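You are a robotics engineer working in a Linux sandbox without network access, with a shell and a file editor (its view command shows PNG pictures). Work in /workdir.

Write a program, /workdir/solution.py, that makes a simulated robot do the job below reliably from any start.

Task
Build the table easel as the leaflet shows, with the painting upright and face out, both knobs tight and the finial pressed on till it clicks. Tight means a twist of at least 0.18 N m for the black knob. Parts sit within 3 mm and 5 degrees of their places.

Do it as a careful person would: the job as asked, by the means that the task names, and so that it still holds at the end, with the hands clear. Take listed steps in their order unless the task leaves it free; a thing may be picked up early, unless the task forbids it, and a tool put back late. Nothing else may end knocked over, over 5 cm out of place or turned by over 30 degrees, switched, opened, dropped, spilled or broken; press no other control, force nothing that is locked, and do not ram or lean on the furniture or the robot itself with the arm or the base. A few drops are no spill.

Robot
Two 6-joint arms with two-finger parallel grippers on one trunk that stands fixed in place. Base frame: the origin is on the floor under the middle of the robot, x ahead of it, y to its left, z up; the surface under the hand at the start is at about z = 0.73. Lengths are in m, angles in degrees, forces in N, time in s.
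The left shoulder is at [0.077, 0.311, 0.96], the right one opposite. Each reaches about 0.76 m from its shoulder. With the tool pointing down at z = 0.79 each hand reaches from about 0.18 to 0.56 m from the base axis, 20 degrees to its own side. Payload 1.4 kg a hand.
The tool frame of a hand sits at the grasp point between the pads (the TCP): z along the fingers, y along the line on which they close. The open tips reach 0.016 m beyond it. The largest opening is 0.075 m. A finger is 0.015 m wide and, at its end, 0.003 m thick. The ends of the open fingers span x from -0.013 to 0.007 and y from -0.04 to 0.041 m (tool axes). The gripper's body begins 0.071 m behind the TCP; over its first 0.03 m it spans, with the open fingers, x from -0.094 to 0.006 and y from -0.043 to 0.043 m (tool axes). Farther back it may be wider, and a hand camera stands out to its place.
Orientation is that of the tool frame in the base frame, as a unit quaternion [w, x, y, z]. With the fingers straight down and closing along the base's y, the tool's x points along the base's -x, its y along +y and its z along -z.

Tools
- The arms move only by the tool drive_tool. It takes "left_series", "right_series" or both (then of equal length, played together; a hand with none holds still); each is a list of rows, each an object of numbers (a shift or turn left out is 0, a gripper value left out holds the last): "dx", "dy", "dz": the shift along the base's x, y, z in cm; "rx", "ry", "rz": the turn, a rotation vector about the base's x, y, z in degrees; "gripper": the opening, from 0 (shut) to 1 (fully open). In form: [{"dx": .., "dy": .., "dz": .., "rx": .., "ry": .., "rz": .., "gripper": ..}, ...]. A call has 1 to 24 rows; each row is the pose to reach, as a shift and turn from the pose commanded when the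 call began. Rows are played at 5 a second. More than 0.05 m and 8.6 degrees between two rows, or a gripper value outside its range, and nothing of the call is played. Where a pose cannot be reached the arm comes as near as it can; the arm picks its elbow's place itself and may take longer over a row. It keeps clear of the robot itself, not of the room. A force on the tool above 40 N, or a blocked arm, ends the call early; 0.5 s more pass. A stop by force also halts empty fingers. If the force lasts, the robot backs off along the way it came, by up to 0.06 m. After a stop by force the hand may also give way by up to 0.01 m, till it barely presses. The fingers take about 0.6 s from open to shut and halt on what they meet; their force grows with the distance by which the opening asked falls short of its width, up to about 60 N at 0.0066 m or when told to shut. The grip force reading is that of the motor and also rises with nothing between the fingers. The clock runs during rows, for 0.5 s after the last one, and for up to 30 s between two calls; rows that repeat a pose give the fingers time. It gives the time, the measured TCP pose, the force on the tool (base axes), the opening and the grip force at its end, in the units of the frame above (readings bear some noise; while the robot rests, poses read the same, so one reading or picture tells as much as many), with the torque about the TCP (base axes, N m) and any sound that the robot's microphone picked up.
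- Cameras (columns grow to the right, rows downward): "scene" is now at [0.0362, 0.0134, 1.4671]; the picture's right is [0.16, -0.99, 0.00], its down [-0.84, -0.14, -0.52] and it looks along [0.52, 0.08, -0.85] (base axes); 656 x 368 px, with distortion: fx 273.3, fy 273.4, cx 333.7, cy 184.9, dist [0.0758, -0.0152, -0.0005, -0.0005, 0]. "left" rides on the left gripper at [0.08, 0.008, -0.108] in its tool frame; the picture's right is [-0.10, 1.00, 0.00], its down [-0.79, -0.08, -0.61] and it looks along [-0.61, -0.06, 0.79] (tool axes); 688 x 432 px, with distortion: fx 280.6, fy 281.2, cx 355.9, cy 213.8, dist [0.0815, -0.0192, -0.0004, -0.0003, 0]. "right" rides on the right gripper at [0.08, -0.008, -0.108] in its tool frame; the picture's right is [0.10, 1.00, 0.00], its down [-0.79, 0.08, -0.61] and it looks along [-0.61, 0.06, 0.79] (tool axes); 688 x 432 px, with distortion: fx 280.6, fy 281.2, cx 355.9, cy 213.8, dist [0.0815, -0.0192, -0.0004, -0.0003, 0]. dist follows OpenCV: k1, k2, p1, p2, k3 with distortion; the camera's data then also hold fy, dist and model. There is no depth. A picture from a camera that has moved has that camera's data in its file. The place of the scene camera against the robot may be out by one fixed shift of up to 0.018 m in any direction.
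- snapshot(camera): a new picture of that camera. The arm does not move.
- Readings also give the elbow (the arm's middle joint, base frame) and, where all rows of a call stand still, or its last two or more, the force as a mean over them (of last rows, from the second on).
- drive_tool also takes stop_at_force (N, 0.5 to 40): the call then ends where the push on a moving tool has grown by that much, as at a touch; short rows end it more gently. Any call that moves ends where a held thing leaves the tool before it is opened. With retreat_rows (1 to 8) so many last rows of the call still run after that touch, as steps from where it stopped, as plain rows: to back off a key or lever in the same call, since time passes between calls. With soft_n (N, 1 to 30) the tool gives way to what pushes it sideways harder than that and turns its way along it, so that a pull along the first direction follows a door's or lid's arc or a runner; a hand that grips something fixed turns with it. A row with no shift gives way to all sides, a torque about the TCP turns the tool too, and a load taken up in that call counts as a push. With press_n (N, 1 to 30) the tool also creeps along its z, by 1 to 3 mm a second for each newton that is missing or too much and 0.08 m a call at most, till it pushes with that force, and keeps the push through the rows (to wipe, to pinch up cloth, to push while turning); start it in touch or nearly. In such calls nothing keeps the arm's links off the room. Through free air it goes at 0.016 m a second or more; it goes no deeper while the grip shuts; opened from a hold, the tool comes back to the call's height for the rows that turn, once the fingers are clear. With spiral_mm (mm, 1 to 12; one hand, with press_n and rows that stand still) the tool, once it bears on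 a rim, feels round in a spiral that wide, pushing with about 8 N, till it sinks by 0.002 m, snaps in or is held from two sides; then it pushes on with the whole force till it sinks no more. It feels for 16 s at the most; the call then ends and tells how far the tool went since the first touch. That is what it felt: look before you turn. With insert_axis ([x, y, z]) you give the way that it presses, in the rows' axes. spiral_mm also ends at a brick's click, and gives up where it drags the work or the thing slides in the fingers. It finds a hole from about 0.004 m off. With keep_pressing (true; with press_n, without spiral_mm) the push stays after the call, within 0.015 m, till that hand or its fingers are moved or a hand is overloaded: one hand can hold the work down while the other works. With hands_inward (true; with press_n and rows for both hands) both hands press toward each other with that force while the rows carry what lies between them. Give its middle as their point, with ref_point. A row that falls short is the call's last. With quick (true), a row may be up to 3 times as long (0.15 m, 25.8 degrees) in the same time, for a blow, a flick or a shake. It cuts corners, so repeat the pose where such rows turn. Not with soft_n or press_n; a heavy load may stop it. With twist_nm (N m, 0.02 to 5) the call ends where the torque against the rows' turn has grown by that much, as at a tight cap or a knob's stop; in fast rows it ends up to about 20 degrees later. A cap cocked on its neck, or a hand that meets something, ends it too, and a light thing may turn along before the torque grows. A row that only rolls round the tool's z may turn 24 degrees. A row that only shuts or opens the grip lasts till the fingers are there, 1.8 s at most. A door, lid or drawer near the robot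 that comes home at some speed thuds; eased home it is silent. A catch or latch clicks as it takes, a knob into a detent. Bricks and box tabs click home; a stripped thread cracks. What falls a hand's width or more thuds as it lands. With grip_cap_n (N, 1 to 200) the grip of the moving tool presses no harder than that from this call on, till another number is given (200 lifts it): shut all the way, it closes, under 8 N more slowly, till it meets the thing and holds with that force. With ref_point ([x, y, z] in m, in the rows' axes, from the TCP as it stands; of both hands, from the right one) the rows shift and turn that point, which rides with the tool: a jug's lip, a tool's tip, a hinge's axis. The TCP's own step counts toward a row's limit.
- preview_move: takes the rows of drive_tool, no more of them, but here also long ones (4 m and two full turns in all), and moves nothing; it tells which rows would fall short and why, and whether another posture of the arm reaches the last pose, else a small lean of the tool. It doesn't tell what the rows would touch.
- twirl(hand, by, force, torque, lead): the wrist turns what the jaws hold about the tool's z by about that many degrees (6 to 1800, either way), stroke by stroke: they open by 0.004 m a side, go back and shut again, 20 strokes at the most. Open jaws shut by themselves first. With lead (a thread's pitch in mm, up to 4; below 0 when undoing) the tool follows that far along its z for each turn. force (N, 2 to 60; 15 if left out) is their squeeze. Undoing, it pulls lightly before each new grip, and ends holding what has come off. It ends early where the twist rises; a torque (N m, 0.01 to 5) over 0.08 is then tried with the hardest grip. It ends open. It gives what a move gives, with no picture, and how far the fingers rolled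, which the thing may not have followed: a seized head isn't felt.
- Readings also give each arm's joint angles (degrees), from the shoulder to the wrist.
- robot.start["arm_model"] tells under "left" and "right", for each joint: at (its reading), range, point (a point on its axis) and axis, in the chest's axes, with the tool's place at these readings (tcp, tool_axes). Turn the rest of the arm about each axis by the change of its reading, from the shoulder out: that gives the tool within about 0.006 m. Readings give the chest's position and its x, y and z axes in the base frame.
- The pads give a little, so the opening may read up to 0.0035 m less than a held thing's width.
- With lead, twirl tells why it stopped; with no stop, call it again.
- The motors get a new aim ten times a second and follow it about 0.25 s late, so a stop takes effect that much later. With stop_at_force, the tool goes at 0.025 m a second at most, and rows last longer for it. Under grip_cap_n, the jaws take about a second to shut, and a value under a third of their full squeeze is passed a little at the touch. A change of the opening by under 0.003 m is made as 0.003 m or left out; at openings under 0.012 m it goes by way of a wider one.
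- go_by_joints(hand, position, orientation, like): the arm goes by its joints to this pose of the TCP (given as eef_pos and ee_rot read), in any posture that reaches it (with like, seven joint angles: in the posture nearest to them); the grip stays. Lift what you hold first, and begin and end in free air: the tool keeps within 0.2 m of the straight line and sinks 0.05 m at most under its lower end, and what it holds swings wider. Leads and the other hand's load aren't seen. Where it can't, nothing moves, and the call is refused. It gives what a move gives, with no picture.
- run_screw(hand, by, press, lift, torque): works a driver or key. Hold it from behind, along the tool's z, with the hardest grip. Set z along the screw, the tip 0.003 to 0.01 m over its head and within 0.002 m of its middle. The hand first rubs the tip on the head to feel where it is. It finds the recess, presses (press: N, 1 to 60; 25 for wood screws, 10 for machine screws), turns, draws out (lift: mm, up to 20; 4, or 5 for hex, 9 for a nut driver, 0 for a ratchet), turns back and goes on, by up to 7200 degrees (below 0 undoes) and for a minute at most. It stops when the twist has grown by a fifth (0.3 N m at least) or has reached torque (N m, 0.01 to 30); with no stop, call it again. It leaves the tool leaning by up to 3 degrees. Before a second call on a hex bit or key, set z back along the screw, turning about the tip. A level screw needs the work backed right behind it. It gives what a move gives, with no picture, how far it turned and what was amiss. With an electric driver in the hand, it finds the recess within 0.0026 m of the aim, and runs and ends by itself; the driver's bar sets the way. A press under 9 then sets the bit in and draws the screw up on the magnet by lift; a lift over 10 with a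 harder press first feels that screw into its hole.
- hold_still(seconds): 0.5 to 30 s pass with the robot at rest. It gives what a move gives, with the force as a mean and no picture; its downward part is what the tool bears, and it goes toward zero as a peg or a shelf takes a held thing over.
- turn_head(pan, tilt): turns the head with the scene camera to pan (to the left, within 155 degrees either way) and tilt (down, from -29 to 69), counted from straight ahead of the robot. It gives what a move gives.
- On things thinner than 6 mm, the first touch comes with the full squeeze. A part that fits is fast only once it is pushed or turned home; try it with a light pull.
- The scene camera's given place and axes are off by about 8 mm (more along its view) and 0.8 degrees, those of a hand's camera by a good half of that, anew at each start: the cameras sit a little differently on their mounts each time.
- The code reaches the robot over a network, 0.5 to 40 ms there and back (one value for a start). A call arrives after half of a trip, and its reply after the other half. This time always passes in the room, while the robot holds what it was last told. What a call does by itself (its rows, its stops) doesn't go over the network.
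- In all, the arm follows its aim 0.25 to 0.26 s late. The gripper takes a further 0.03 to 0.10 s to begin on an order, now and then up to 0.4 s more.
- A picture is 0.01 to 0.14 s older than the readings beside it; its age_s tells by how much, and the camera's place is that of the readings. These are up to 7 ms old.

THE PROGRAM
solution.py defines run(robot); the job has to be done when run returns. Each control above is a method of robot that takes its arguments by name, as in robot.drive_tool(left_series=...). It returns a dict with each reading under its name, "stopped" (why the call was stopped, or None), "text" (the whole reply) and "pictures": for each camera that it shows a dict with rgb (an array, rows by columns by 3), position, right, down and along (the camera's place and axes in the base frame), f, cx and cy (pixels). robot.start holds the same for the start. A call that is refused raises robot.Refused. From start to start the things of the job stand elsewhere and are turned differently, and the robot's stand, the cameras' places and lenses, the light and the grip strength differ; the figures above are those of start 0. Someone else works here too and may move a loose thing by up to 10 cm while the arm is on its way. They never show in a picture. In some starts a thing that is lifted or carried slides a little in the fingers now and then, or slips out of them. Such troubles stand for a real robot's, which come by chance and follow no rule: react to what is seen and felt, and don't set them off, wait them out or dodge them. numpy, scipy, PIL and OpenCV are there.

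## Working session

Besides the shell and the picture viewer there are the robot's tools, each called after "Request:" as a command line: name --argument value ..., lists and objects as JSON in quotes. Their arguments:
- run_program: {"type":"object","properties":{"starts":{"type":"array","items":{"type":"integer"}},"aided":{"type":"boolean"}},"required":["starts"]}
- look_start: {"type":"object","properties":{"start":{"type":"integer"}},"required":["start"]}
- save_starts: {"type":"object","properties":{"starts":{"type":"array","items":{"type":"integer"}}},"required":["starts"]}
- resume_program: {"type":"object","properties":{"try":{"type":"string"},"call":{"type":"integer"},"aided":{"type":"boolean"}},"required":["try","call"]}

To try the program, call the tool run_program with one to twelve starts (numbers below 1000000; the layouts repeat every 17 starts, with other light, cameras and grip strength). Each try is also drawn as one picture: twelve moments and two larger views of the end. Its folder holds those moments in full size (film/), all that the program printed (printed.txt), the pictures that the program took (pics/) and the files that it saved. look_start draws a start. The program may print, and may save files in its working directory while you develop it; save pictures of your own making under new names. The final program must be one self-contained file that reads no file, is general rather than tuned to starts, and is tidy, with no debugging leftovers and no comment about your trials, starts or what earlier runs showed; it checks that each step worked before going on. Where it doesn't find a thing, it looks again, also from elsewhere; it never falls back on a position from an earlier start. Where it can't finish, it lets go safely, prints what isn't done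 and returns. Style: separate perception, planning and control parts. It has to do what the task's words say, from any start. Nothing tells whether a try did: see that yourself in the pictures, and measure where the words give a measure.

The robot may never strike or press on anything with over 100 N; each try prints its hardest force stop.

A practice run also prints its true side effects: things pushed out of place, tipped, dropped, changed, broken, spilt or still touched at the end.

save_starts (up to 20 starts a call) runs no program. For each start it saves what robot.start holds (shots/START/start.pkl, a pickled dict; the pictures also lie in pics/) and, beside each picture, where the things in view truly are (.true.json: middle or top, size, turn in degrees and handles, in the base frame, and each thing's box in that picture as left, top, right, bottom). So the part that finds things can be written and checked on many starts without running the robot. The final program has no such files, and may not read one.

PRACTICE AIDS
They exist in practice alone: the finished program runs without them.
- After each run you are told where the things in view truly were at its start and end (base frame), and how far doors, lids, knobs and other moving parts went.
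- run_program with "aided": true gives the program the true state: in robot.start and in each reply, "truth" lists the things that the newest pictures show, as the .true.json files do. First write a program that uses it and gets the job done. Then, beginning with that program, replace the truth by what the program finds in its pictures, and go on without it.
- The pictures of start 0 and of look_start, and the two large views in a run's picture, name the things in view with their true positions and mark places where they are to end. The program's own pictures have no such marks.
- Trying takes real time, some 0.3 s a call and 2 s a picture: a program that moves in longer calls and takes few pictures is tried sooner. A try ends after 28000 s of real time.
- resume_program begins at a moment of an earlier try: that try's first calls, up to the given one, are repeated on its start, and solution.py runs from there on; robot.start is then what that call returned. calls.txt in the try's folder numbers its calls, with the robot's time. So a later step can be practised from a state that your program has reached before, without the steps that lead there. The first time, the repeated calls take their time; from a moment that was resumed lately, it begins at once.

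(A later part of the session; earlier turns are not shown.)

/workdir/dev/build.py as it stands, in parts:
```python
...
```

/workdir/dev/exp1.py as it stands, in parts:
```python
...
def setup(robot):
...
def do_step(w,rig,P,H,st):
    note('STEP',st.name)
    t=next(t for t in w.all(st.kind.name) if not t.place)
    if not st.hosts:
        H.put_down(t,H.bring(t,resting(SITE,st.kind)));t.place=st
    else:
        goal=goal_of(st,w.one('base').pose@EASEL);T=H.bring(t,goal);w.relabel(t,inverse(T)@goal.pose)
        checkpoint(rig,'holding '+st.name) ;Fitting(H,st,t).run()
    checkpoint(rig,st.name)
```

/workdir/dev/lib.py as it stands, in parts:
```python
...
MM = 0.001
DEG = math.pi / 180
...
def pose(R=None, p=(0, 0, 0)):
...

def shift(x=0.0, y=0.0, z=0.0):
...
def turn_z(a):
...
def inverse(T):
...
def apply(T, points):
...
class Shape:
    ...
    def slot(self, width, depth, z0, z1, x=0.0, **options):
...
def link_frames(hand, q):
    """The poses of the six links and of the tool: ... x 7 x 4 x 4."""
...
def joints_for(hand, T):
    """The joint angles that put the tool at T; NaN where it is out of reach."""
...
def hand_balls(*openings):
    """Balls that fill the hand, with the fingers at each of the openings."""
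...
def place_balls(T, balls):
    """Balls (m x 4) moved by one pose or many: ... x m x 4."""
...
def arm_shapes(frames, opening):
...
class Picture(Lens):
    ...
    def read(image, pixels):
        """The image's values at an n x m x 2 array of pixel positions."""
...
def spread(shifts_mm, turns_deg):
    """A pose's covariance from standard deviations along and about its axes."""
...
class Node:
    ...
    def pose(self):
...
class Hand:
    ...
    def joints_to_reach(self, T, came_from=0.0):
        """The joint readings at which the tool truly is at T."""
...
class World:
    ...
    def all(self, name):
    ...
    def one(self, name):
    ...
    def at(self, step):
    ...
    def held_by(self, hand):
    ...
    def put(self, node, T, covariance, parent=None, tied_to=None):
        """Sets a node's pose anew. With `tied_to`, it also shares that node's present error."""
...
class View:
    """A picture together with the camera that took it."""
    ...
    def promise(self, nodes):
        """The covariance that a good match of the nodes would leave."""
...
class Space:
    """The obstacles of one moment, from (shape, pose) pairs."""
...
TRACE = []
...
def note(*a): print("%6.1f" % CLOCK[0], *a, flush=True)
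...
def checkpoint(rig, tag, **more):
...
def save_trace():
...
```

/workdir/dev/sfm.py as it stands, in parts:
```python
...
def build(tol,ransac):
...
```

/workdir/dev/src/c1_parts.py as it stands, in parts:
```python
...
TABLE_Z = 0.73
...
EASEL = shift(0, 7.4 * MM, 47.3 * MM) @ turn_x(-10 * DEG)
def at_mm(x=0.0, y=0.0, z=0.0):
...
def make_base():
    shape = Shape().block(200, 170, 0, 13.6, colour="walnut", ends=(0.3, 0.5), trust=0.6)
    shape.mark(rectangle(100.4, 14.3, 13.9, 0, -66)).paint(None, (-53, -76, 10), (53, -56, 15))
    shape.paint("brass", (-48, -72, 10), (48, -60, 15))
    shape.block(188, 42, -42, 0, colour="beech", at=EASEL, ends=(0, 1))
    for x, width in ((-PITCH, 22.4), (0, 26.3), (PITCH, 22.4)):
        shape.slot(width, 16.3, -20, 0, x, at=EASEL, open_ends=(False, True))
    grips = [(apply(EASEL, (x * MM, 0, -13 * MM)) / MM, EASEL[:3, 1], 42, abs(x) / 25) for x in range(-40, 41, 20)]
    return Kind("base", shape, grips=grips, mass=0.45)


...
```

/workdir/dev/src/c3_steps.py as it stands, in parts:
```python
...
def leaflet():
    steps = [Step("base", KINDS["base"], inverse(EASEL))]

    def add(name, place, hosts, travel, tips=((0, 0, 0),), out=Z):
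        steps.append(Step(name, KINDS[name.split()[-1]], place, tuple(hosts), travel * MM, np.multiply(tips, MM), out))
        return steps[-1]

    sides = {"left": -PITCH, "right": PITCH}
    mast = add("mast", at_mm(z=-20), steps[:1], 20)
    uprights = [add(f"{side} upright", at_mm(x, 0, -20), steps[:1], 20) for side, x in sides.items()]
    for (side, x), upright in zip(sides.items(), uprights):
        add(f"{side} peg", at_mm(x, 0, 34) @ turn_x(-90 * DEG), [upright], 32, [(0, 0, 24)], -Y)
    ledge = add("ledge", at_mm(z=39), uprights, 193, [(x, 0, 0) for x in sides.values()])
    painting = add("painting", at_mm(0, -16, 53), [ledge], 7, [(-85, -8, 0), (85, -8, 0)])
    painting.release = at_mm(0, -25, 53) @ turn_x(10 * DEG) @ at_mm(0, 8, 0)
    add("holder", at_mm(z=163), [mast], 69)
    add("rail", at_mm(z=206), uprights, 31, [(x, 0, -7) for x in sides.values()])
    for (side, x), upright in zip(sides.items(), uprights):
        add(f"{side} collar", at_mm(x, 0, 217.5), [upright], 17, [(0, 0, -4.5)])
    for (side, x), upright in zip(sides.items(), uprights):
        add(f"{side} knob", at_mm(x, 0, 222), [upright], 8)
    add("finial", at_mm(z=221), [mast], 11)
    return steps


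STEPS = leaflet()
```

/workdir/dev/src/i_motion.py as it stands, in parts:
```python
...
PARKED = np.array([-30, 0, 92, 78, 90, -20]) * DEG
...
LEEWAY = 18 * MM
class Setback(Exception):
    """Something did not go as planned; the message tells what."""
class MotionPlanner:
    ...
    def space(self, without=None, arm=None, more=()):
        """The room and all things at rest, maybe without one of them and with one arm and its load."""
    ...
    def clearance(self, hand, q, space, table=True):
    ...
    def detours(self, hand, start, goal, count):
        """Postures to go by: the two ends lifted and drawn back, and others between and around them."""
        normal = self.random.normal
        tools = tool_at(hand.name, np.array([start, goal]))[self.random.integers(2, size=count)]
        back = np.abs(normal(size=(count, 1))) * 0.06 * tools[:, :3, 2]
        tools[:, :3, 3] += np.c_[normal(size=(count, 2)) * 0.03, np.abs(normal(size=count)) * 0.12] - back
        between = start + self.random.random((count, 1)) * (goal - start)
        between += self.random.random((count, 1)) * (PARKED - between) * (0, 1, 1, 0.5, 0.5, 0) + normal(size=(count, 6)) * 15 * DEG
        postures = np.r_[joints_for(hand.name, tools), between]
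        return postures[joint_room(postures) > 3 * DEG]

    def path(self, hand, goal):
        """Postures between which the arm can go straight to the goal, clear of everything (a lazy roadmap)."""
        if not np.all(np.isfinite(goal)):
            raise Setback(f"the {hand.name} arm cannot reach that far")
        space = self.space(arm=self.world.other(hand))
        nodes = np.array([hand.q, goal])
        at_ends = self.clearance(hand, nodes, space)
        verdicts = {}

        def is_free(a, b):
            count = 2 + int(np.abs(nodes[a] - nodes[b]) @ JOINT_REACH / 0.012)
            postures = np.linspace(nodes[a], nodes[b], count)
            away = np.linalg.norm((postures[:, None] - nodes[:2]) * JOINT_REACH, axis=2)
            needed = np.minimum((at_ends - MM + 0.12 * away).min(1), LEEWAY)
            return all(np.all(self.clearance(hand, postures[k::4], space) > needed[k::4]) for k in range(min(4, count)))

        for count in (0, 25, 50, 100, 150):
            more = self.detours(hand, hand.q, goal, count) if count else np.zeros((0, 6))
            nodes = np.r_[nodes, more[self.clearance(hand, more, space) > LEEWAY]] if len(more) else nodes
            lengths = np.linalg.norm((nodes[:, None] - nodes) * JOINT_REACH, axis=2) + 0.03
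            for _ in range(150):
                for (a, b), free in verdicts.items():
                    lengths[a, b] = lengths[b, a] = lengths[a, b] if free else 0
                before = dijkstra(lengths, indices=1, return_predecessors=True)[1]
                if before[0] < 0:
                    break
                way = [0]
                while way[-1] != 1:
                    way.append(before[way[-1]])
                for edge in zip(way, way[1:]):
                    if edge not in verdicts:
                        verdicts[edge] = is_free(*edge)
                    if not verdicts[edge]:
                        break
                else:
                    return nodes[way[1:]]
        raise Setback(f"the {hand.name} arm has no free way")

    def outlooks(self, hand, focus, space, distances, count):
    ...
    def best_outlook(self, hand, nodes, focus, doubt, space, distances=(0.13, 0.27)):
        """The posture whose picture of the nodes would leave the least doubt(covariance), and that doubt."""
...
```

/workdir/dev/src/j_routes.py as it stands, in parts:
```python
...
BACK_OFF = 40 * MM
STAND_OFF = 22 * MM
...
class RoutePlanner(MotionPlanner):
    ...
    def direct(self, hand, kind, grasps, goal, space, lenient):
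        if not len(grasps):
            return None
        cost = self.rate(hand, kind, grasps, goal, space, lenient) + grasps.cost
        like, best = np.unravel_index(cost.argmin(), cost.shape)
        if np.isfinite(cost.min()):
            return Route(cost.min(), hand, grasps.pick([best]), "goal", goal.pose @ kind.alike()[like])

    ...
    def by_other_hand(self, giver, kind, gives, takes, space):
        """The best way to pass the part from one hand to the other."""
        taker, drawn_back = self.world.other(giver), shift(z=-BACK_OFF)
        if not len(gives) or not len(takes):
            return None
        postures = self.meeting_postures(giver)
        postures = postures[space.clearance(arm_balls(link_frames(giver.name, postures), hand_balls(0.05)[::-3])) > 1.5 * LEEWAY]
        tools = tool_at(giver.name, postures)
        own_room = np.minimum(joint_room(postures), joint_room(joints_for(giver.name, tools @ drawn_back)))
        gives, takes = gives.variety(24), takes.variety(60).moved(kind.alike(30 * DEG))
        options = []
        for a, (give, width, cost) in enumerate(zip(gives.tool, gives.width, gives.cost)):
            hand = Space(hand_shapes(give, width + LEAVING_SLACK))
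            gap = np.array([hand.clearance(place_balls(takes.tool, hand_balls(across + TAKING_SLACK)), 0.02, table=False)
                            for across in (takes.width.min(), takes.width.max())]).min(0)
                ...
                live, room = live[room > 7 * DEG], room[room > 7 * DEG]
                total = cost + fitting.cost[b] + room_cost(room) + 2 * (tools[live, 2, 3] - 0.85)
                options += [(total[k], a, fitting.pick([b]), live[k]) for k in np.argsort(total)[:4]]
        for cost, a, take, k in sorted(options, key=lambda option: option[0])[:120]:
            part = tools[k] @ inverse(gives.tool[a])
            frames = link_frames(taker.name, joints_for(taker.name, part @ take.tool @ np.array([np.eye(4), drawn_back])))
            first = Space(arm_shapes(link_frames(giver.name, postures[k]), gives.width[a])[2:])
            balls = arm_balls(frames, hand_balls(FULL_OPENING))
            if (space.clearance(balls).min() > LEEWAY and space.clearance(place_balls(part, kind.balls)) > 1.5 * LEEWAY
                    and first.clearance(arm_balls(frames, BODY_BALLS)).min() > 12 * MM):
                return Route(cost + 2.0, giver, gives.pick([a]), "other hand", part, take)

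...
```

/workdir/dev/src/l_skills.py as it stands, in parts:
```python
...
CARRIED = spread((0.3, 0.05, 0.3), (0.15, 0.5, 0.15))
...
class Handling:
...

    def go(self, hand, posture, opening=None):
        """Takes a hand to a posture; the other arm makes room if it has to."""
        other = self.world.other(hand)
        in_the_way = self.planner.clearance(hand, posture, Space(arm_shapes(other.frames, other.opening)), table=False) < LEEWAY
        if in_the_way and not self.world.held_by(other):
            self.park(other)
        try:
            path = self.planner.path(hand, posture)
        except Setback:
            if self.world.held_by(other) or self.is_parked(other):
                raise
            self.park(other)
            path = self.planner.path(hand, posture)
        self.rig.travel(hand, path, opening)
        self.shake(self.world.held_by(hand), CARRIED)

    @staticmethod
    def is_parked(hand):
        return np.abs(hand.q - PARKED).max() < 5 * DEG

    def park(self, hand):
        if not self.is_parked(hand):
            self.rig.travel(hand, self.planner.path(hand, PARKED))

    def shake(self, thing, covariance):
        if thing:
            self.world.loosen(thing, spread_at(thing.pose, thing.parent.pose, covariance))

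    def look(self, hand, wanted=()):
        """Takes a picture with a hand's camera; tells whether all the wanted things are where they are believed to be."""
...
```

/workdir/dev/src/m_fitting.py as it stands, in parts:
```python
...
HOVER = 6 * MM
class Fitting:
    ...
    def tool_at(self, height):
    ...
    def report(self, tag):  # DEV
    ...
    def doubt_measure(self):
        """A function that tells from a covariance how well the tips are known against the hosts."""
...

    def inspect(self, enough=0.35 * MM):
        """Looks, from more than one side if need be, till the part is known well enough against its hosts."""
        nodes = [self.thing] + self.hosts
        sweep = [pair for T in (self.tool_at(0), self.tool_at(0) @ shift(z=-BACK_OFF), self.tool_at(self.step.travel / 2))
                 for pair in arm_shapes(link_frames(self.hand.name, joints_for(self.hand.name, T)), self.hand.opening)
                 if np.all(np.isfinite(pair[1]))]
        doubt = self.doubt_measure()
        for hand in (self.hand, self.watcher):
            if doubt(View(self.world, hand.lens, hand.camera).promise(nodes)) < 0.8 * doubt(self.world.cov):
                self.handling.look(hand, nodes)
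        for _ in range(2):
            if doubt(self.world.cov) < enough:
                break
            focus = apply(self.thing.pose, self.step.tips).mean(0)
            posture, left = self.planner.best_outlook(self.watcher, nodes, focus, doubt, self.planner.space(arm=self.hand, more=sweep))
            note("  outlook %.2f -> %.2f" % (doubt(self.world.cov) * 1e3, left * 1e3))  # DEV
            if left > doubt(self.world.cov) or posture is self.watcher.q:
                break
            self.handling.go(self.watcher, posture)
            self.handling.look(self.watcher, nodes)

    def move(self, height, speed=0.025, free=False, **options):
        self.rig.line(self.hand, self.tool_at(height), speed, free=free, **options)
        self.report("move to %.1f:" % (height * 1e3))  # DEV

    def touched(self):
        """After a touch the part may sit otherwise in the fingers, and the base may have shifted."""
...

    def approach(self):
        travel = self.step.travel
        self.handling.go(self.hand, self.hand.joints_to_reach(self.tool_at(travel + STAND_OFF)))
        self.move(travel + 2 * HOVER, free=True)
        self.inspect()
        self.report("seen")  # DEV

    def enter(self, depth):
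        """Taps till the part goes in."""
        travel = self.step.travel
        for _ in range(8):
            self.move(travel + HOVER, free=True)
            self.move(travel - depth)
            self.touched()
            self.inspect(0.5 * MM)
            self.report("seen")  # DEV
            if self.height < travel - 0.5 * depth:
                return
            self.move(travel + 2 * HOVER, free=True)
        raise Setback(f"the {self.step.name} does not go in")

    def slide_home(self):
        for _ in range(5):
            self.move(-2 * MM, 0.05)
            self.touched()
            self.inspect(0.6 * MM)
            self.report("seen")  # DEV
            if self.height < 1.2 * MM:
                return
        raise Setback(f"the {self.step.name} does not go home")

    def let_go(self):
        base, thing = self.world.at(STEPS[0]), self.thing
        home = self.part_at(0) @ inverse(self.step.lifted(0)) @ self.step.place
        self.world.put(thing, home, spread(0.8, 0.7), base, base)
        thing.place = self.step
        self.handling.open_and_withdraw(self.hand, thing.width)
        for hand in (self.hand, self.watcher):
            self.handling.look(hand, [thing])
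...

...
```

```bash
cd /workdir/runs/012_start0; cut -c1-190 printed.txt | head -130
```

```text
   2.8   look left #2 6 bad: [] []
   7.2   look left #4 5 bad: [] []
  10.1   look left #6 5 bad: [] []
  12.9   look left #8 5 bad: [] []
  17.1 [[ 0.31  0.44 -1.34  1.86  0.35 -0.67]
 [ 0.    0.02  0.03  0.38  0.27  0.21]
 [ 0.    0.    0.    0.09  0.23  0.07]
 [-0.12 -0.11  0.01 -0.05 -0.01 -0.08]
 [-0.    0.   -0.   -0.    0.01 -0.  ]]
  21.0   look right #11 5 bad: [] []
  25.1   look right #13 6 bad: [] []
  29.9   look right #15 9 bad: [] []
  35.2   look right #17 5 bad: [] []
  40.1 [[-0.19  0.17 -1.16  1.81 -1.15 -2.41]
 [ 0.    0.06 -0.01  0.22  0.35  0.16]
 [ 0.    0.    0.    0.11  0.1  -0.05]
 [-0.24 -0.06  0.06 -0.02 -0.08 -0.08]
 [-0.01  0.   -0.   -0.01  0.02 -0.01]]
  40.1 CHECKPOINT 18 surveyed
  40.1 STEP base
  40.1  route base 0.3 left goal [ 6.  6. 39.] [-0.5  -0.15 -0.85] [-0.   -0.98  0.17] [0.37 0.05 0.73]
  45.2   look left #20 7 bad: [] [('base', True, '[2.5 4.0 -0.9|0.7 -0.2 0.0]')]
  47.1   look left #22 7 bad: [] [('base', True, '[-0.1 0.3 0.2|0.2 0.0 0.1]')]
  50.7   reach [1.8 -0.1 0.2|-0.1 -0.0 -0.2]
  52.2   reach [2.0 0.3 -0.2|-0.1 0.2 0.1]
  53.8   reach [-0.2 -0.5 -0.7|0.0 -0.1 -0.0]
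  54.7   grip 0.0419 0.042 59.8
  57.0   look left #29 6 bad: [] [('base', True, '[0.2 -0.1 -0.7|0.1 0.1 -0.0]')]
  57.0  route base 0.0 left goal [ 6.  6. 40.] [-0.5  -0.15 -0.85] [ 0.   -0.98  0.17] [0.37 0.05 0.73]
  59.6   look left #31 9 bad: [] [('base', True, '[0.0 -0.0 0.0|0.0 0.0 0.0]')]
  63.7   put down [-0.1 0.2 1.6|0.5 0.2 0.0]
  67.8   look left #36 9 bad: [] [('base', True, '[0.1 1.9 1.4|0.0 -0.2 0.0]')]
  67.8 CHECKPOINT 36 base
  67.8 STEP mast
  67.8  route mast 1.0 left goal [ -0.  -7. 102.] [0. 1. 0.] [-1.  0. -0.] [0.37 0.04 0.76]
  72.8   look left #38 6 bad: [] [('mast', True, '[-1.0 1.1 -2.1|-0.2 -0.0 -0.0]')]
  74.7   look left #40 6 bad: [] [('mast', True, '[-0.9 0.5 -0.1|-0.0 -0.1 0.2]')]
  78.4   reach [0.5 1.1 -0.7|-0.1 0.0 -0.2]
  79.9   reach [-0.0 0.6 -0.7|-0.1 -0.0 -0.1]
  80.8   grip 0.0253 0.026000000000000002 60.7
  82.9   look left #46 6 bad: [] [('mast', True, '[-0.5 0.5 -0.0|0.1 0.3 0.0]')]
  82.9  route mast 0.5 left goal [  0.  -8. 102.] [ 0.  1. -0.] [-1.  0. -0.] [0.37 0.04 0.76]
  82.9 CHECKPOINT 46 holding mast
  91.7   move to 32.0: height 34.4 off [[-0.6, 0.7, -0.0]] rot [ 0.3 -0.   0.1] sd 2.44 F [0.1, -2.1, 5.1]
  91.7   outlook 2.44 -> 0.81
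  95.6   look right #51 5 bad: [] [('mast', True, '[-1.1 -6.9 1.6|-1.2 0.2 0.2]'), ('base', True, '[-1.4 -5.9 2.9|-1.0 0.2 -0.0]')]
  95.6   outlook 0.68 -> 0.38
 102.1   look right #54 5 bad: [] [('mast', True, '[-0.1 -2.8 0.7|-0.2 -0.1 0.3]'), ('base', True, '[0.4 -2.5 2.4|-0.2 -0.0 0.2]')]
 102.1   seen height 32.8 off [[-1.0, -1.2, -0.0]] rot [ 0.  -0.1  0.3] sd 0.41 F [-0.2, -2.0, 4.6]
 104.0   move to 26.0: height 26.7 off [[-1.3, 0.3, -0.0]] rot [0.3 0.2 0.3] sd 0.68 F [0.7, -0.4, 4.9]
 105.9   move to 13.0: height 14.5 off [[0.7, 0.5, 0.0]] rot [ 0.3  0.2 -0.2] sd 0.80 F [-0.1, -1.8, 5.3]
 105.9   outlook 1.67 -> 0.65
 112.5   look right #59 4 bad: [] [('mast', True, '[2.4 -4.1 0.3|-0.7 -0.4 0.1]'), ('base', True, '[3.0 -3.5 1.0|-0.4 -0.5 0.2]')]
 112.5   outlook 0.98 -> 0.56
 112.5   seen height 14.2 off [[0.4, -0.3, -0.0]] rot [-0.   0.4 -0.2] sd 0.97 F [0.4, -1.8, 3.2]
 114.5   move to -2.0: height -2.6 off [[1.1, 0.3, -0.0]] rot [-0.1 -0.1 -0.2] sd 1.13 F [0.4, -1.1, 4.5]
 114.5   look right #61 4 bad: [] [('mast', True, '[0.1 -0.8 -0.3|-0.3 -0.0 -0.0]'), ('base', True, '[0.7 -0.2 -0.4|-0.1 -0.2 -0.1]')]
 114.5   outlook 1.14 -> 0.76
 118.2   look right #63 6 bad: [] [('mast', True, '[-2.9 -0.9 1.1|0.1 0.3 0.1]'), ('base', True, '[-2.8 -1.6 1.0|-0.1 0.2 -0.1]')]
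 118.2   outlook 0.65 -> 0.63
 118.2   seen height -2.1 off [[0.3, 0.3, -0.0]] rot [-0.   0.2  0.1] sd 0.65 F [-0.2, -0.5, 4.0]
 122.5   look left #66 3 bad: [] [('mast', True, '[0.7 1.4 0.7|-2.0 -0.1 -0.1]')]
 122.5   look right #67 5 bad: ['mast'] [('mast', False, '[-0.3 -0.2 0.1|-0.0 0.0 -0.0]')]
 122.5   placed [0.4 0.5 -0.6|-2.2 -0.1 0.0]
 122.5 CHECKPOINT 67 mast
 122.5 STEP left upright
 122.5  route upright 0.6 left goal [ -0.  -7. 102.] [ 0.  1. -0.] [-1.  0.  0.] [0.43 0.07 0.76]
 133.4   look left #71 6 bad: [] [('upright', True, '[0.3 0.5 -1.0|-0.2 0.1 -0.2]')]
 135.3   look left #73 6 bad: [] [('upright', True, '[0.2 0.5 0.1|0.0 -0.0 -0.0]')]
 138.7   reach [3.5 0.3 2.9|-0.0 0.8 -0.1]
 140.2   reach [-1.5 -0.1 0.0|0.1 -0.2 -0.1]
 141.7   reach [2.3 0.3 2.1|0.0 0.4 -0.1]
 142.6   grip 0.0212 0.022 60.3
 144.7   look left #80 6 bad: [] [('upright', True, '[-0.3 0.1 -0.0|-0.0 0.2 -0.0]')]
 144.7  route upright 0.2 left goal [  0.  -5. 100.] [-0.    1.   -0.01] [-1. -0. -0.] [0.43 0.07 0.76]
 144.7 CHECKPOINT 80 holding left upright
 153.1   move to 32.0: height 33.2 off [[-0.9, 2.1, -0.0]] rot [0.5 0.6 0. ] sd 2.23 F [0.9, -1.3, 3.5]
 153.1   look left #84 2 bad: ['mast'] [('upright', True, '[0.1 0.0 0.1|0.1 -0.0 -0.1]'), ('base', None, '[0.7 -0.0 -0.1|-0.0 -0.1 -0.1]')]
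 153.1   outlook 1.35 -> 0.53
 158.0   look right #86 5 bad: ['mast'] [('upright', True, '[0.9 -2.0 -0.3|-0.5 -0.1 -0.2]'), ('base', True, '[0.6 -1.9 0.3|-0.2 -0.1 -0.0]')]
 158.0   outlook 0.39 -> 0.33
 160.8   look right #88 6 bad: [] [('upright', True, '[1.8 -0.6 -1.5|-0.1 -0.2 0.1]'), ('base', True, '[1.7 -0.4 -0.8|-0.0 -0.1 0.2]')]
 160.8   seen height 33.3 off [[-1.4, 1.6, -0.0]] rot [ 0.3  0.7 -0.2] sd 0.30 F [1.0, -1.1, 4.6]
 162.7   move to 26.0: height 27.7 off [[1.9, 0.2, 0.0]] rot [ 0.2  0.  -0.1] sd 0.53 F [0.2, -1.2, 4.0]
 164.8   move to 13.0: height 20.0 off [[-3.2, 1.6, -0.0]] rot [ 0.9  1.2 -0.3] sd 0.69 F [-0.1, -1.9, 4.9]
 164.8   look right #91 6 bad: [] [('upright', True, '[-0.3 0.1 0.0|0.1 0.0 0.0]'), ('base', True, '[0.3 -0.1 -0.1|-0.0 -0.1 -0.1]')]
 164.8   outlook 0.68 -> 0.42
 167.5   look right #93 7 bad: [] [('upright', True, '[-0.2 -1.5 1.6|-0.2 0.1 0.1]'), ('base', True, '[-0.1 -0.8 2.0|-0.2 0.1 0.0]')]
 167.5   seen height 19.8 off [[-3.8, 1.3, 0.0]] rot [ 0.9  1.3 -0.2] sd 0.41 F [0.9, -0.9, 6.1]
 169.7   move to 32.0: height 31.3 off [[1.5, -0.9, -0.0]] rot [-0.1 -0.2  0.1] sd 0.82 F [-1.5, 0.2, -7.7]
 171.4   move to 26.0: height 26.7 off [[-0.9, -0.4, 0.0]] rot [0.1 0.1 0.1] sd 0.84 F [-5.2, 0.7, 4.3]
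 173.3   move to 13.0: height 13.4 off [[-0.2, -0.3, 0.0]] rot [-0.2 -0.2  0.2] sd 0.87 F [0.3, 0.0, 4.6]
 173.3   look right #97 7 bad: [] [('upright', True, '[0.5 1.4 -0.4|0.5 -0.1 -0.0]'), ('base', True, '[0.0 -0.1 0.1|-0.0 0.0 0.0]')]
 173.3   outlook 0.70 -> 0.48
 178.1   look right #99 7 bad: ['mast'] [('upright', True, '[-1.8 -1.6 -0.1|-0.4 0.1 0.2]'), ('base', True, '[-1.8 -0.9 0.7|-0.0 0.1 -0.0]')]
 178.1   seen height 12.3 off [[0.1, 0.5, -0.0]] rot [-0.  -0.1  0.3] sd 0.41 F [0.9, -0.9, 4.5]
 180.0   move to -2.0: height 0.0 off [[-0.1, 0.2, -0.0]] rot [ 0.2  0.4 -0.5] sd 0.66 F [-0.5, -2.5, 4.8]
 180.0   look left #101 7 bad: [] [('upright', True, '[0.5 0.5 -1.4|0.2 -0.3 -0.0]'), ('base', True, '[1.1 -0.1 0.0|-0.1 -0.2 -0.1]')]
 180.0   look right #102 7 bad: ['mast'] [('upright', True, '[-0.3 -0.5 -0.0|-0.2 -0.0 0.2]'), ('base', True, '[-0.4 0.0 0.1|-0.0 -0.0 -0.0]')]
 180.0   seen height -1.3 off [[-0.5, 0.2, 0.0]] rot [ 0.2  0.3 -0.2] sd 0.43 F [-0.5, -2.5, 4.8]
 184.1   look left #105 5 bad: [] [('upright', True, '[0.1 1.0 -1.7|-2.2 -0.0 -0.1]')]
 184.1   look right #106 6 bad: ['upright', 'mast'] [('upright', False, '[-0.1 -0.0 0.1|-0.0 0.0 0.0]')]
 184.1   placed [-0.5 0.9 -1.3|-2.2 0.2 -0.1]
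 184.1 CHECKPOINT 106 left upright
 184.1 STEP right upright
 184.1  route upright 4.0 left other hand [-0. -5. 99.] [0.   0.87 0.5 ] [-1.  0. -0.] [ 0.43 -0.11  0.84]
 194.1   look left #109 5 bad: [] [('upright', True, '[-1.0 -0.3 1.1|0.2 -0.1 0.1]')]
 196.0   look left #111 5 bad: [] [('upright', True, '[-0.3 0.2 -0.4|-0.1 0.1 0.0]')]
 199.7   reach [-0.5 0.1 -0.3|0.1 0.3 -0.1]
 200.6   grip 0.0212 0.022 59.9
 202.7   look left #116 5 bad: [] [('upright', True, '[-0.1 0.4 -0.6|-0.3 0.0 -0.0]')]
 202.7  route upright 3.5 left other hand [ -0.  -6. 100.] [-0.    0.87  0.5 ] [-1. -0. -0.] [ 0.43 -0.1   0.84]
 211.5   look left #119 5 bad: [] [('upright', True, '[-0.0 1.6 -0.3|0.6 -0.0 -0.0]')]
 216.1   look right #121 8 bad: [] [('upright', True, '[0.5 1.7 1.8|0.4 -0.3 0.2]')]
 218.0   look right #123 8 bad: [] [('upright', True, '[1.0 0.2 -0.3|-0.0 -0.1 -0.1]')]
 221.5   reach [-1.3 1.6 -2.5|-0.1 -0.5 -0.5]
 223.0   reach [-0.3 -0.8 0.6|0.1 0.2 0.1]
 223.9   grip 0.0212 0.022 59.7
 227.2   look right #130 9 bad: [] [('upright', True, '[0.7 -0.7 -0.3|-0.3 -0.2 0.0]')]
 227.2  route upright 0.1 right goal [ -0.  -5. 163.] [-0.    0.71 -0.71] [-1.  0.  0.] [0.31 0.02 0.76]
 227.2 CHECKPOINT 130 holding right upright
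Traceback (most recent call last):
  File "solution.py", line 2240, in run
    if not w.at(st): do_step(w,rig,P,H,st)
                     ~~~~~~~^^^^^^^^^^^^^^
  File "solution.py", line 2232, in do_step
    checkpoint(rig,'holding '+st.name) ;Fitting(H,st,t).run()
                                        ~~~~~~~~~~~~~~~~~~~^^
  File "solution.py", line 2140, in run
    self.approach()
```

View /workdir/runs/012_start0/film.png

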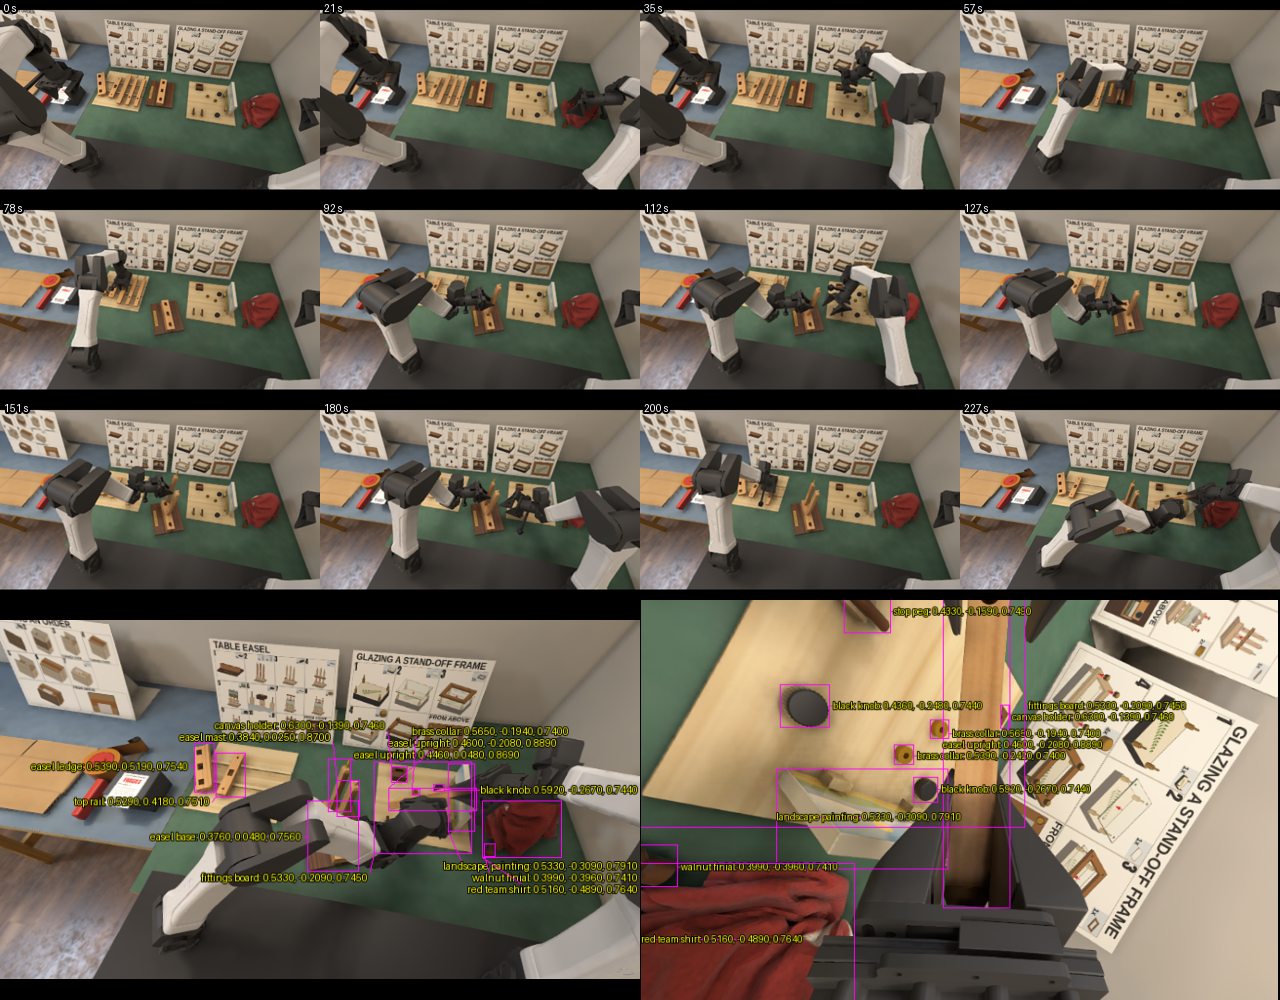

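```bash
cd /workdir/dev
python - <<'E'
s=open('src/c3_steps.py').read()
s=s.replace("at_mm(z=-20), steps[:1], 20)","at_mm(z=-32), steps[:1], 32)").replace("at_mm(x, 0, -20), steps[:1], 20)","at_mm(x, 0, -32), steps[:1], 32)")
for a,b in (("at_mm(x, 0, 34)","at_mm(x, 0, 22)"),("at_mm(z=39)","at_mm(z=27)"),("-16, 53)","-16, 41)"),("-25, 53)","-25, 41)"),("z=163","z=151"),("z=206","z=194"),("217.5","205.5"),("0, 222)","0, 210)"),("z=221","z=209")):
    assert a in s,a;s=s.replace(a,b)
open('src/c3_steps.py','w').write(s)
s=open('src/c1_parts.py').read()
s=s.replace("shape.slot(width, 16.3, -20, 0","shape.slot(width, 16.3, -32, 0")
open('src/c1_parts.py','w').write(s)

s=open('src/i_motion.py').read()
s=s.replace('''        verdicts = {}

        def is_free(a, b):''','''
        def is_free(a, b, leeway):''')
s=s.replace("needed = np.minimum((at_ends - MM + 0.12 * away).min(1), LEEWAY)","needed = np.minimum((at_ends - 1.5 * MM + 6 * leeway * away).min(1), leeway)")
s=s.replace('''        for count in (0, 25, 50, 100, 150):
            more = self.detours(hand, hand.q, goal, count) if count else np.zeros((0, 6))
            nodes = np.r_[nodes, more[self.clearance(hand, more, space) > LEEWAY]] if len(more) else nodes
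''','''        verdicts = {}
        for count, leeway in ((30, LEEWAY), (70, LEEWAY), (100, 0.7 * LEEWAY), (150, 0.45 * LEEWAY)):
            more = self.detours(hand, hand.q, goal, count)
            nodes = np.r_[nodes, more[self.clearance(hand, more, space) > leeway]]
            verdicts = {edge: free for edge, free in verdicts.items() if free}
''').replace("is_free(*edge)","is_free(*edge, leeway)").replace("for _ in range(150):","for _ in range(3 * count):")
s=s.replace('''        tools[:, :3, 3] += np.c_[normal(size=(count, 2)) * 0.03, np.abs(normal(size=count)) * 0.12] - back
''','''        aside = np.c_[normal(size=(count, 2)) * 0.04, np.abs(normal(size=count)) * 0.15]
        tools[:, :3, 3] += aside * self.random.random((count, 1)) - back
''')
open('src/i_motion.py','w').write(s)

s=open('src/j_routes.py').read()
s=s.replace("hand_balls(0.05)[::-3])) > 1.5 * LEEWAY]","hand_balls(0.05)[::-3]), 0.05) > 2.5 * LEEWAY]")
s=s.replace('''            if (space.clearance(balls).min() > LEEWAY and space.clearance(place_balls(part, kind.balls)) > 1.5 * LEEWAY
''','''            if (min(space.clearance(balls, 0.05).min(), space.clearance(place_balls(part, kind.balls), 0.05)) > 2 * LEEWAY
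''')
open('src/j_routes.py','w').write(s)

s=open('src/l_skills.py').read()
old=s[s.index("    def go(self"):s.index("    def shake(")]
s=s.replace(old,'''    def go(self, hand, posture, opening=None):
        """Takes a hand to a posture; the other arm makes room if it has to."""
        other = self.world.other(hand)
        gap = self.planner.clearance(hand, posture, Space(arm_shapes(other.frames, other.opening)), table=False)
        path = self.planner.path(hand, posture) if gap > LEEWAY or self.world.held_by(other) else None
        if path is None and not self.world.held_by(other):
            self.park(other)
            path = self.planner.path(hand, posture)
        if path is None:
            raise Setback(f"the {hand.name} arm has no free way")
        self.rig.travel(hand, path, opening)
        self.shake(self.world.held_by(hand), CARRIED)

    def park(self, hand):
        """Takes a hand out of the way, after the other one if that blocks it."""
        for mover in (hand, self.world.other(hand), hand):
            if np.abs(hand.q - PARKED).max() < 5 * DEG:
                return
            path = self.planner.path(mover, PARKED)
            if path is not None:
                self.rig.travel(mover, path)
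                self.shake(self.world.held_by(mover), CARRIED)

''')
open('src/l_skills.py','w').write(s)
s=open('src/i_motion.py').read()
s=s.replace('''        raise Setback(f"the {hand.name} arm has no free way")
''','''        return None
''').replace("clear of everything (a lazy roadmap).","clear of everything, or None.")
open('src/i_motion.py','w').write(s)

s=open('src/m_fitting.py').read()
old=s[s.index("    def inspect(self"):s.index("    def move(self")]
s=s.replace(old,'''    def glance(self):
        """Looks with each camera that can tell something from where it is."""
        nodes, doubt = [self.thing] + self.hosts, self.doubt_measure()
        for hand in (self.hand, self.watcher):
            if doubt(View(self.world, hand.lens, hand.camera).promise(nodes)) < 0.85 * doubt(self.world.cov):
                self.handling.look(hand, nodes)
        self.report("seen")  # DEV

    def inspect(self, enough):
        """Takes the other hand round till its pictures show the part well enough against its hosts."""
        nodes, doubt = [self.thing] + self.hosts, self.doubt_measure()
        tools = np.array([self.tool_at(0) @ shift(z=-BACK_OFF), self.tool_at(0), self.tool_at(self.step.travel / 2)])
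        sweep = [pair for q in joints_for(self.hand.name, tools) if np.all(np.isfinite(q))
                 for pair in arm_shapes(link_frames(self.hand.name, q), self.hand.opening)]
        for _ in range(3):
            if doubt(self.world.cov) < enough:
                break
            focus = apply(self.thing.pose, self.step.tips).mean(0)
            posture, left = self.planner.best_outlook(self.watcher, nodes, focus, doubt, self.planner.space(arm=self.hand, more=sweep))
            note("  outlook %.2f -> %.2f" % (doubt(self.world.cov) * 1e3, left * 1e3))  # DEV
            if left > doubt(self.world.cov) or posture is self.watcher.q:
                break
            self.handling.go(self.watcher, posture)
            self.handling.look(self.watcher, nodes)
            self.report("seen")  # DEV

''')
old=s[s.index("    def approach(self"):s.index("    def let_go(self")]
s=s.replace(old,'''    def approach(self):
        travel = self.step.travel
        self.handling.go(self.hand, self.hand.joints_to_reach(self.tool_at(travel + STAND_OFF)))
        self.move(travel + 2 * HOVER, free=True)
        self.glance()
        self.inspect(0.45 * MM)

    def enter(self, depth):
        """Taps till the part goes in."""
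        travel = self.step.travel
        for _ in range(8):
            self.move(travel + HOVER, free=True)
            self.move(travel - depth)
            self.touched()
            self.glance()
            if self.height < travel - 0.5 * depth:
                return
            self.inspect(0.6 * MM)
            self.move(travel + 2 * HOVER, free=True)
        raise Setback(f"the {self.step.name} does not go in")

    def slide_home(self):
        for k in range(5):
            self.move(-(2 + k) * MM, 0.05)
            self.touched()
            self.glance()
            self.inspect(1.0 * MM)
            if self.height < 1.2 * MM:
                return
        raise Setback(f"the {self.step.name} does not go home")

''')
s=s.replace("spread(0.8, 0.7), base, base)","spread(1.5, 0.7), base, base)")
open('src/m_fitting.py','w').write(s)
s=open('exp1.py').read()
s=s.replace('''    if not st.hosts:''','''    t=next((x for x in w.all(st.kind.name) if x.holder),t)
    if not st.hosts:''')
s+='''
def truth_report(robot,w):
    T={}
    for t in TRACE:
        if t[0]=='truth':
            for x in t[2]: T.setdefault(x['name'],[]).append((t[1],x))
    b=T['easel base'][-1][1];B=shift(b['centre'][0],b['centre'][1],TABLE_Z)@turn_z(b['yaw']*DEG)@EASEL
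    for x in robot.truth:
        p=apply(inverse(B),x['centre'])*1e3
        if abs(p[0])<100 and abs(p[1])<50 and 'base' not in x['name']: note('  truth',x['name'],p.round(1),x.get('yaw'),x.get('tilt'))
'''
s=s.replace("    checkpoint(rig,st.name)\n","    truth_report(rig.robot,w);checkpoint(rig,st.name)\n")
open('exp1.py','w').write(s)
E
cat > r1.py <<'E'
def run(robot):
    try:
        robot,w,rig,P,H=setup(robot)
        for t in w.things:
            if t.place and t.place.hosts: w.put(t,w.one('base').pose@EASEL@t.place.place,spread(.5,.5),w.one('base'),w.one('base'))
        for st in STEPS[:7]:
            if not w.at(st): do_step(w,rig,P,H,st)
    except Exception: traceback.print_exc(file=__import__('sys').stdout)
    save_trace()
E
python build.py exp1.py r1.py ../runs/012_start0/cp0106.pkl; sed -n '104,108p' ../runs/012_start0/calls.txt | cut -c1-150
```

```text
2149 lines
104 184.1 s drive_tool
105 184.1 s snapshot
106 184.2 s snapshot
107 189.6 s drive_tool
108 194.1 s drive_tool
```

```bash
cd /workdir; ls dev dev/src runs; wc -l dev/src/*.py dev/*.py
```

```text
dev:
__pycache__
arm0.py
armfit.py
armfit2.py
build.py
devtail.py
dimfit.py
dimfit2.py
exp1.py
fit.pkl
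fr2.py
fr3.py
fr4.py
fric.py
gauge.py
gripfit.py
gripfit2.py
gripviews.json
kin.py
kin0.py
leaf.py
lib.py
models0.py
plan_grip.py
plan_views.py
plan_views2.py
r1.py
reach.py
rt1.py
sfm.py
sfm_008_start0.pkl
sheet.py
site1.py
site2.py
src
t1.py
tools.py
util.py
views.json
zoom.py

dev/src:
a_geometry.py
b_shapes.py
c1_parts.py
c2_robot.py
c3_steps.py
d_edges.py
e_colours.py
f1_world.py
f2_view.py
h_space.py
i_motion.py
j_routes.py
k_rig.py
l_skills.py
m_fitting.py

runs:
002_start0
003_start0
004_start0
005_start0
005_start1
006_start0
007_start0
008_start0
009_start0
009_start1
010_start1
011_start0
012_start0
   128 dev/src/a_geometry.py
   162 dev/src/b_shapes.py
   164 dev/src/c1_parts.py
   165 dev/src/c2_robot.py
    46 dev/src/c3_steps.py
   248 dev/src/d_edges.py
     2 dev/src/e_colours.py
   206 dev/src/f1_world.py
   227 dev/src/f2_view.py
    82 dev/src/h_space.py
   110 dev/src/i_motion.py
   198 dev/src/j_routes.py
   116 dev/src/k_rig.py
   145 dev/src/l_skills.py
   134 dev/src/m_fitting.py
    35 dev/arm0.py
    41 dev/armfit.py
    30 dev/armfit2.py
    16 dev/build.py
    46 dev/devtail.py
    25 dev/dimfit.py
    49 dev/dimfit2.py
    49 dev/exp1.py
    24 dev/fr2.py
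     9 dev/fr3.py
    16 dev/fr4.py
    16 dev/fric.py
    24 dev/gauge.py
    29 dev/gripfit.py
    52 dev/gripfit2.py
    39 dev/kin.py
    15 dev/kin0.py
    16 dev/leaf.py
  2197 dev/lib.py
    48 dev/models0.py
    32 dev/plan_grip.py
    20 dev/plan_views.py
    40 dev/plan_views2.py
     9 dev/r1.py
    42 dev/reach.py
    13 dev/rt1.py
    78 dev/sfm.py
    11 dev/sheet.py
    26 dev/site1.py
     9 dev/site2.py
    19 dev/t1.py
    44 dev/tools.py
    18 dev/util.py
     9 dev/zoom.py
  5279 total
```

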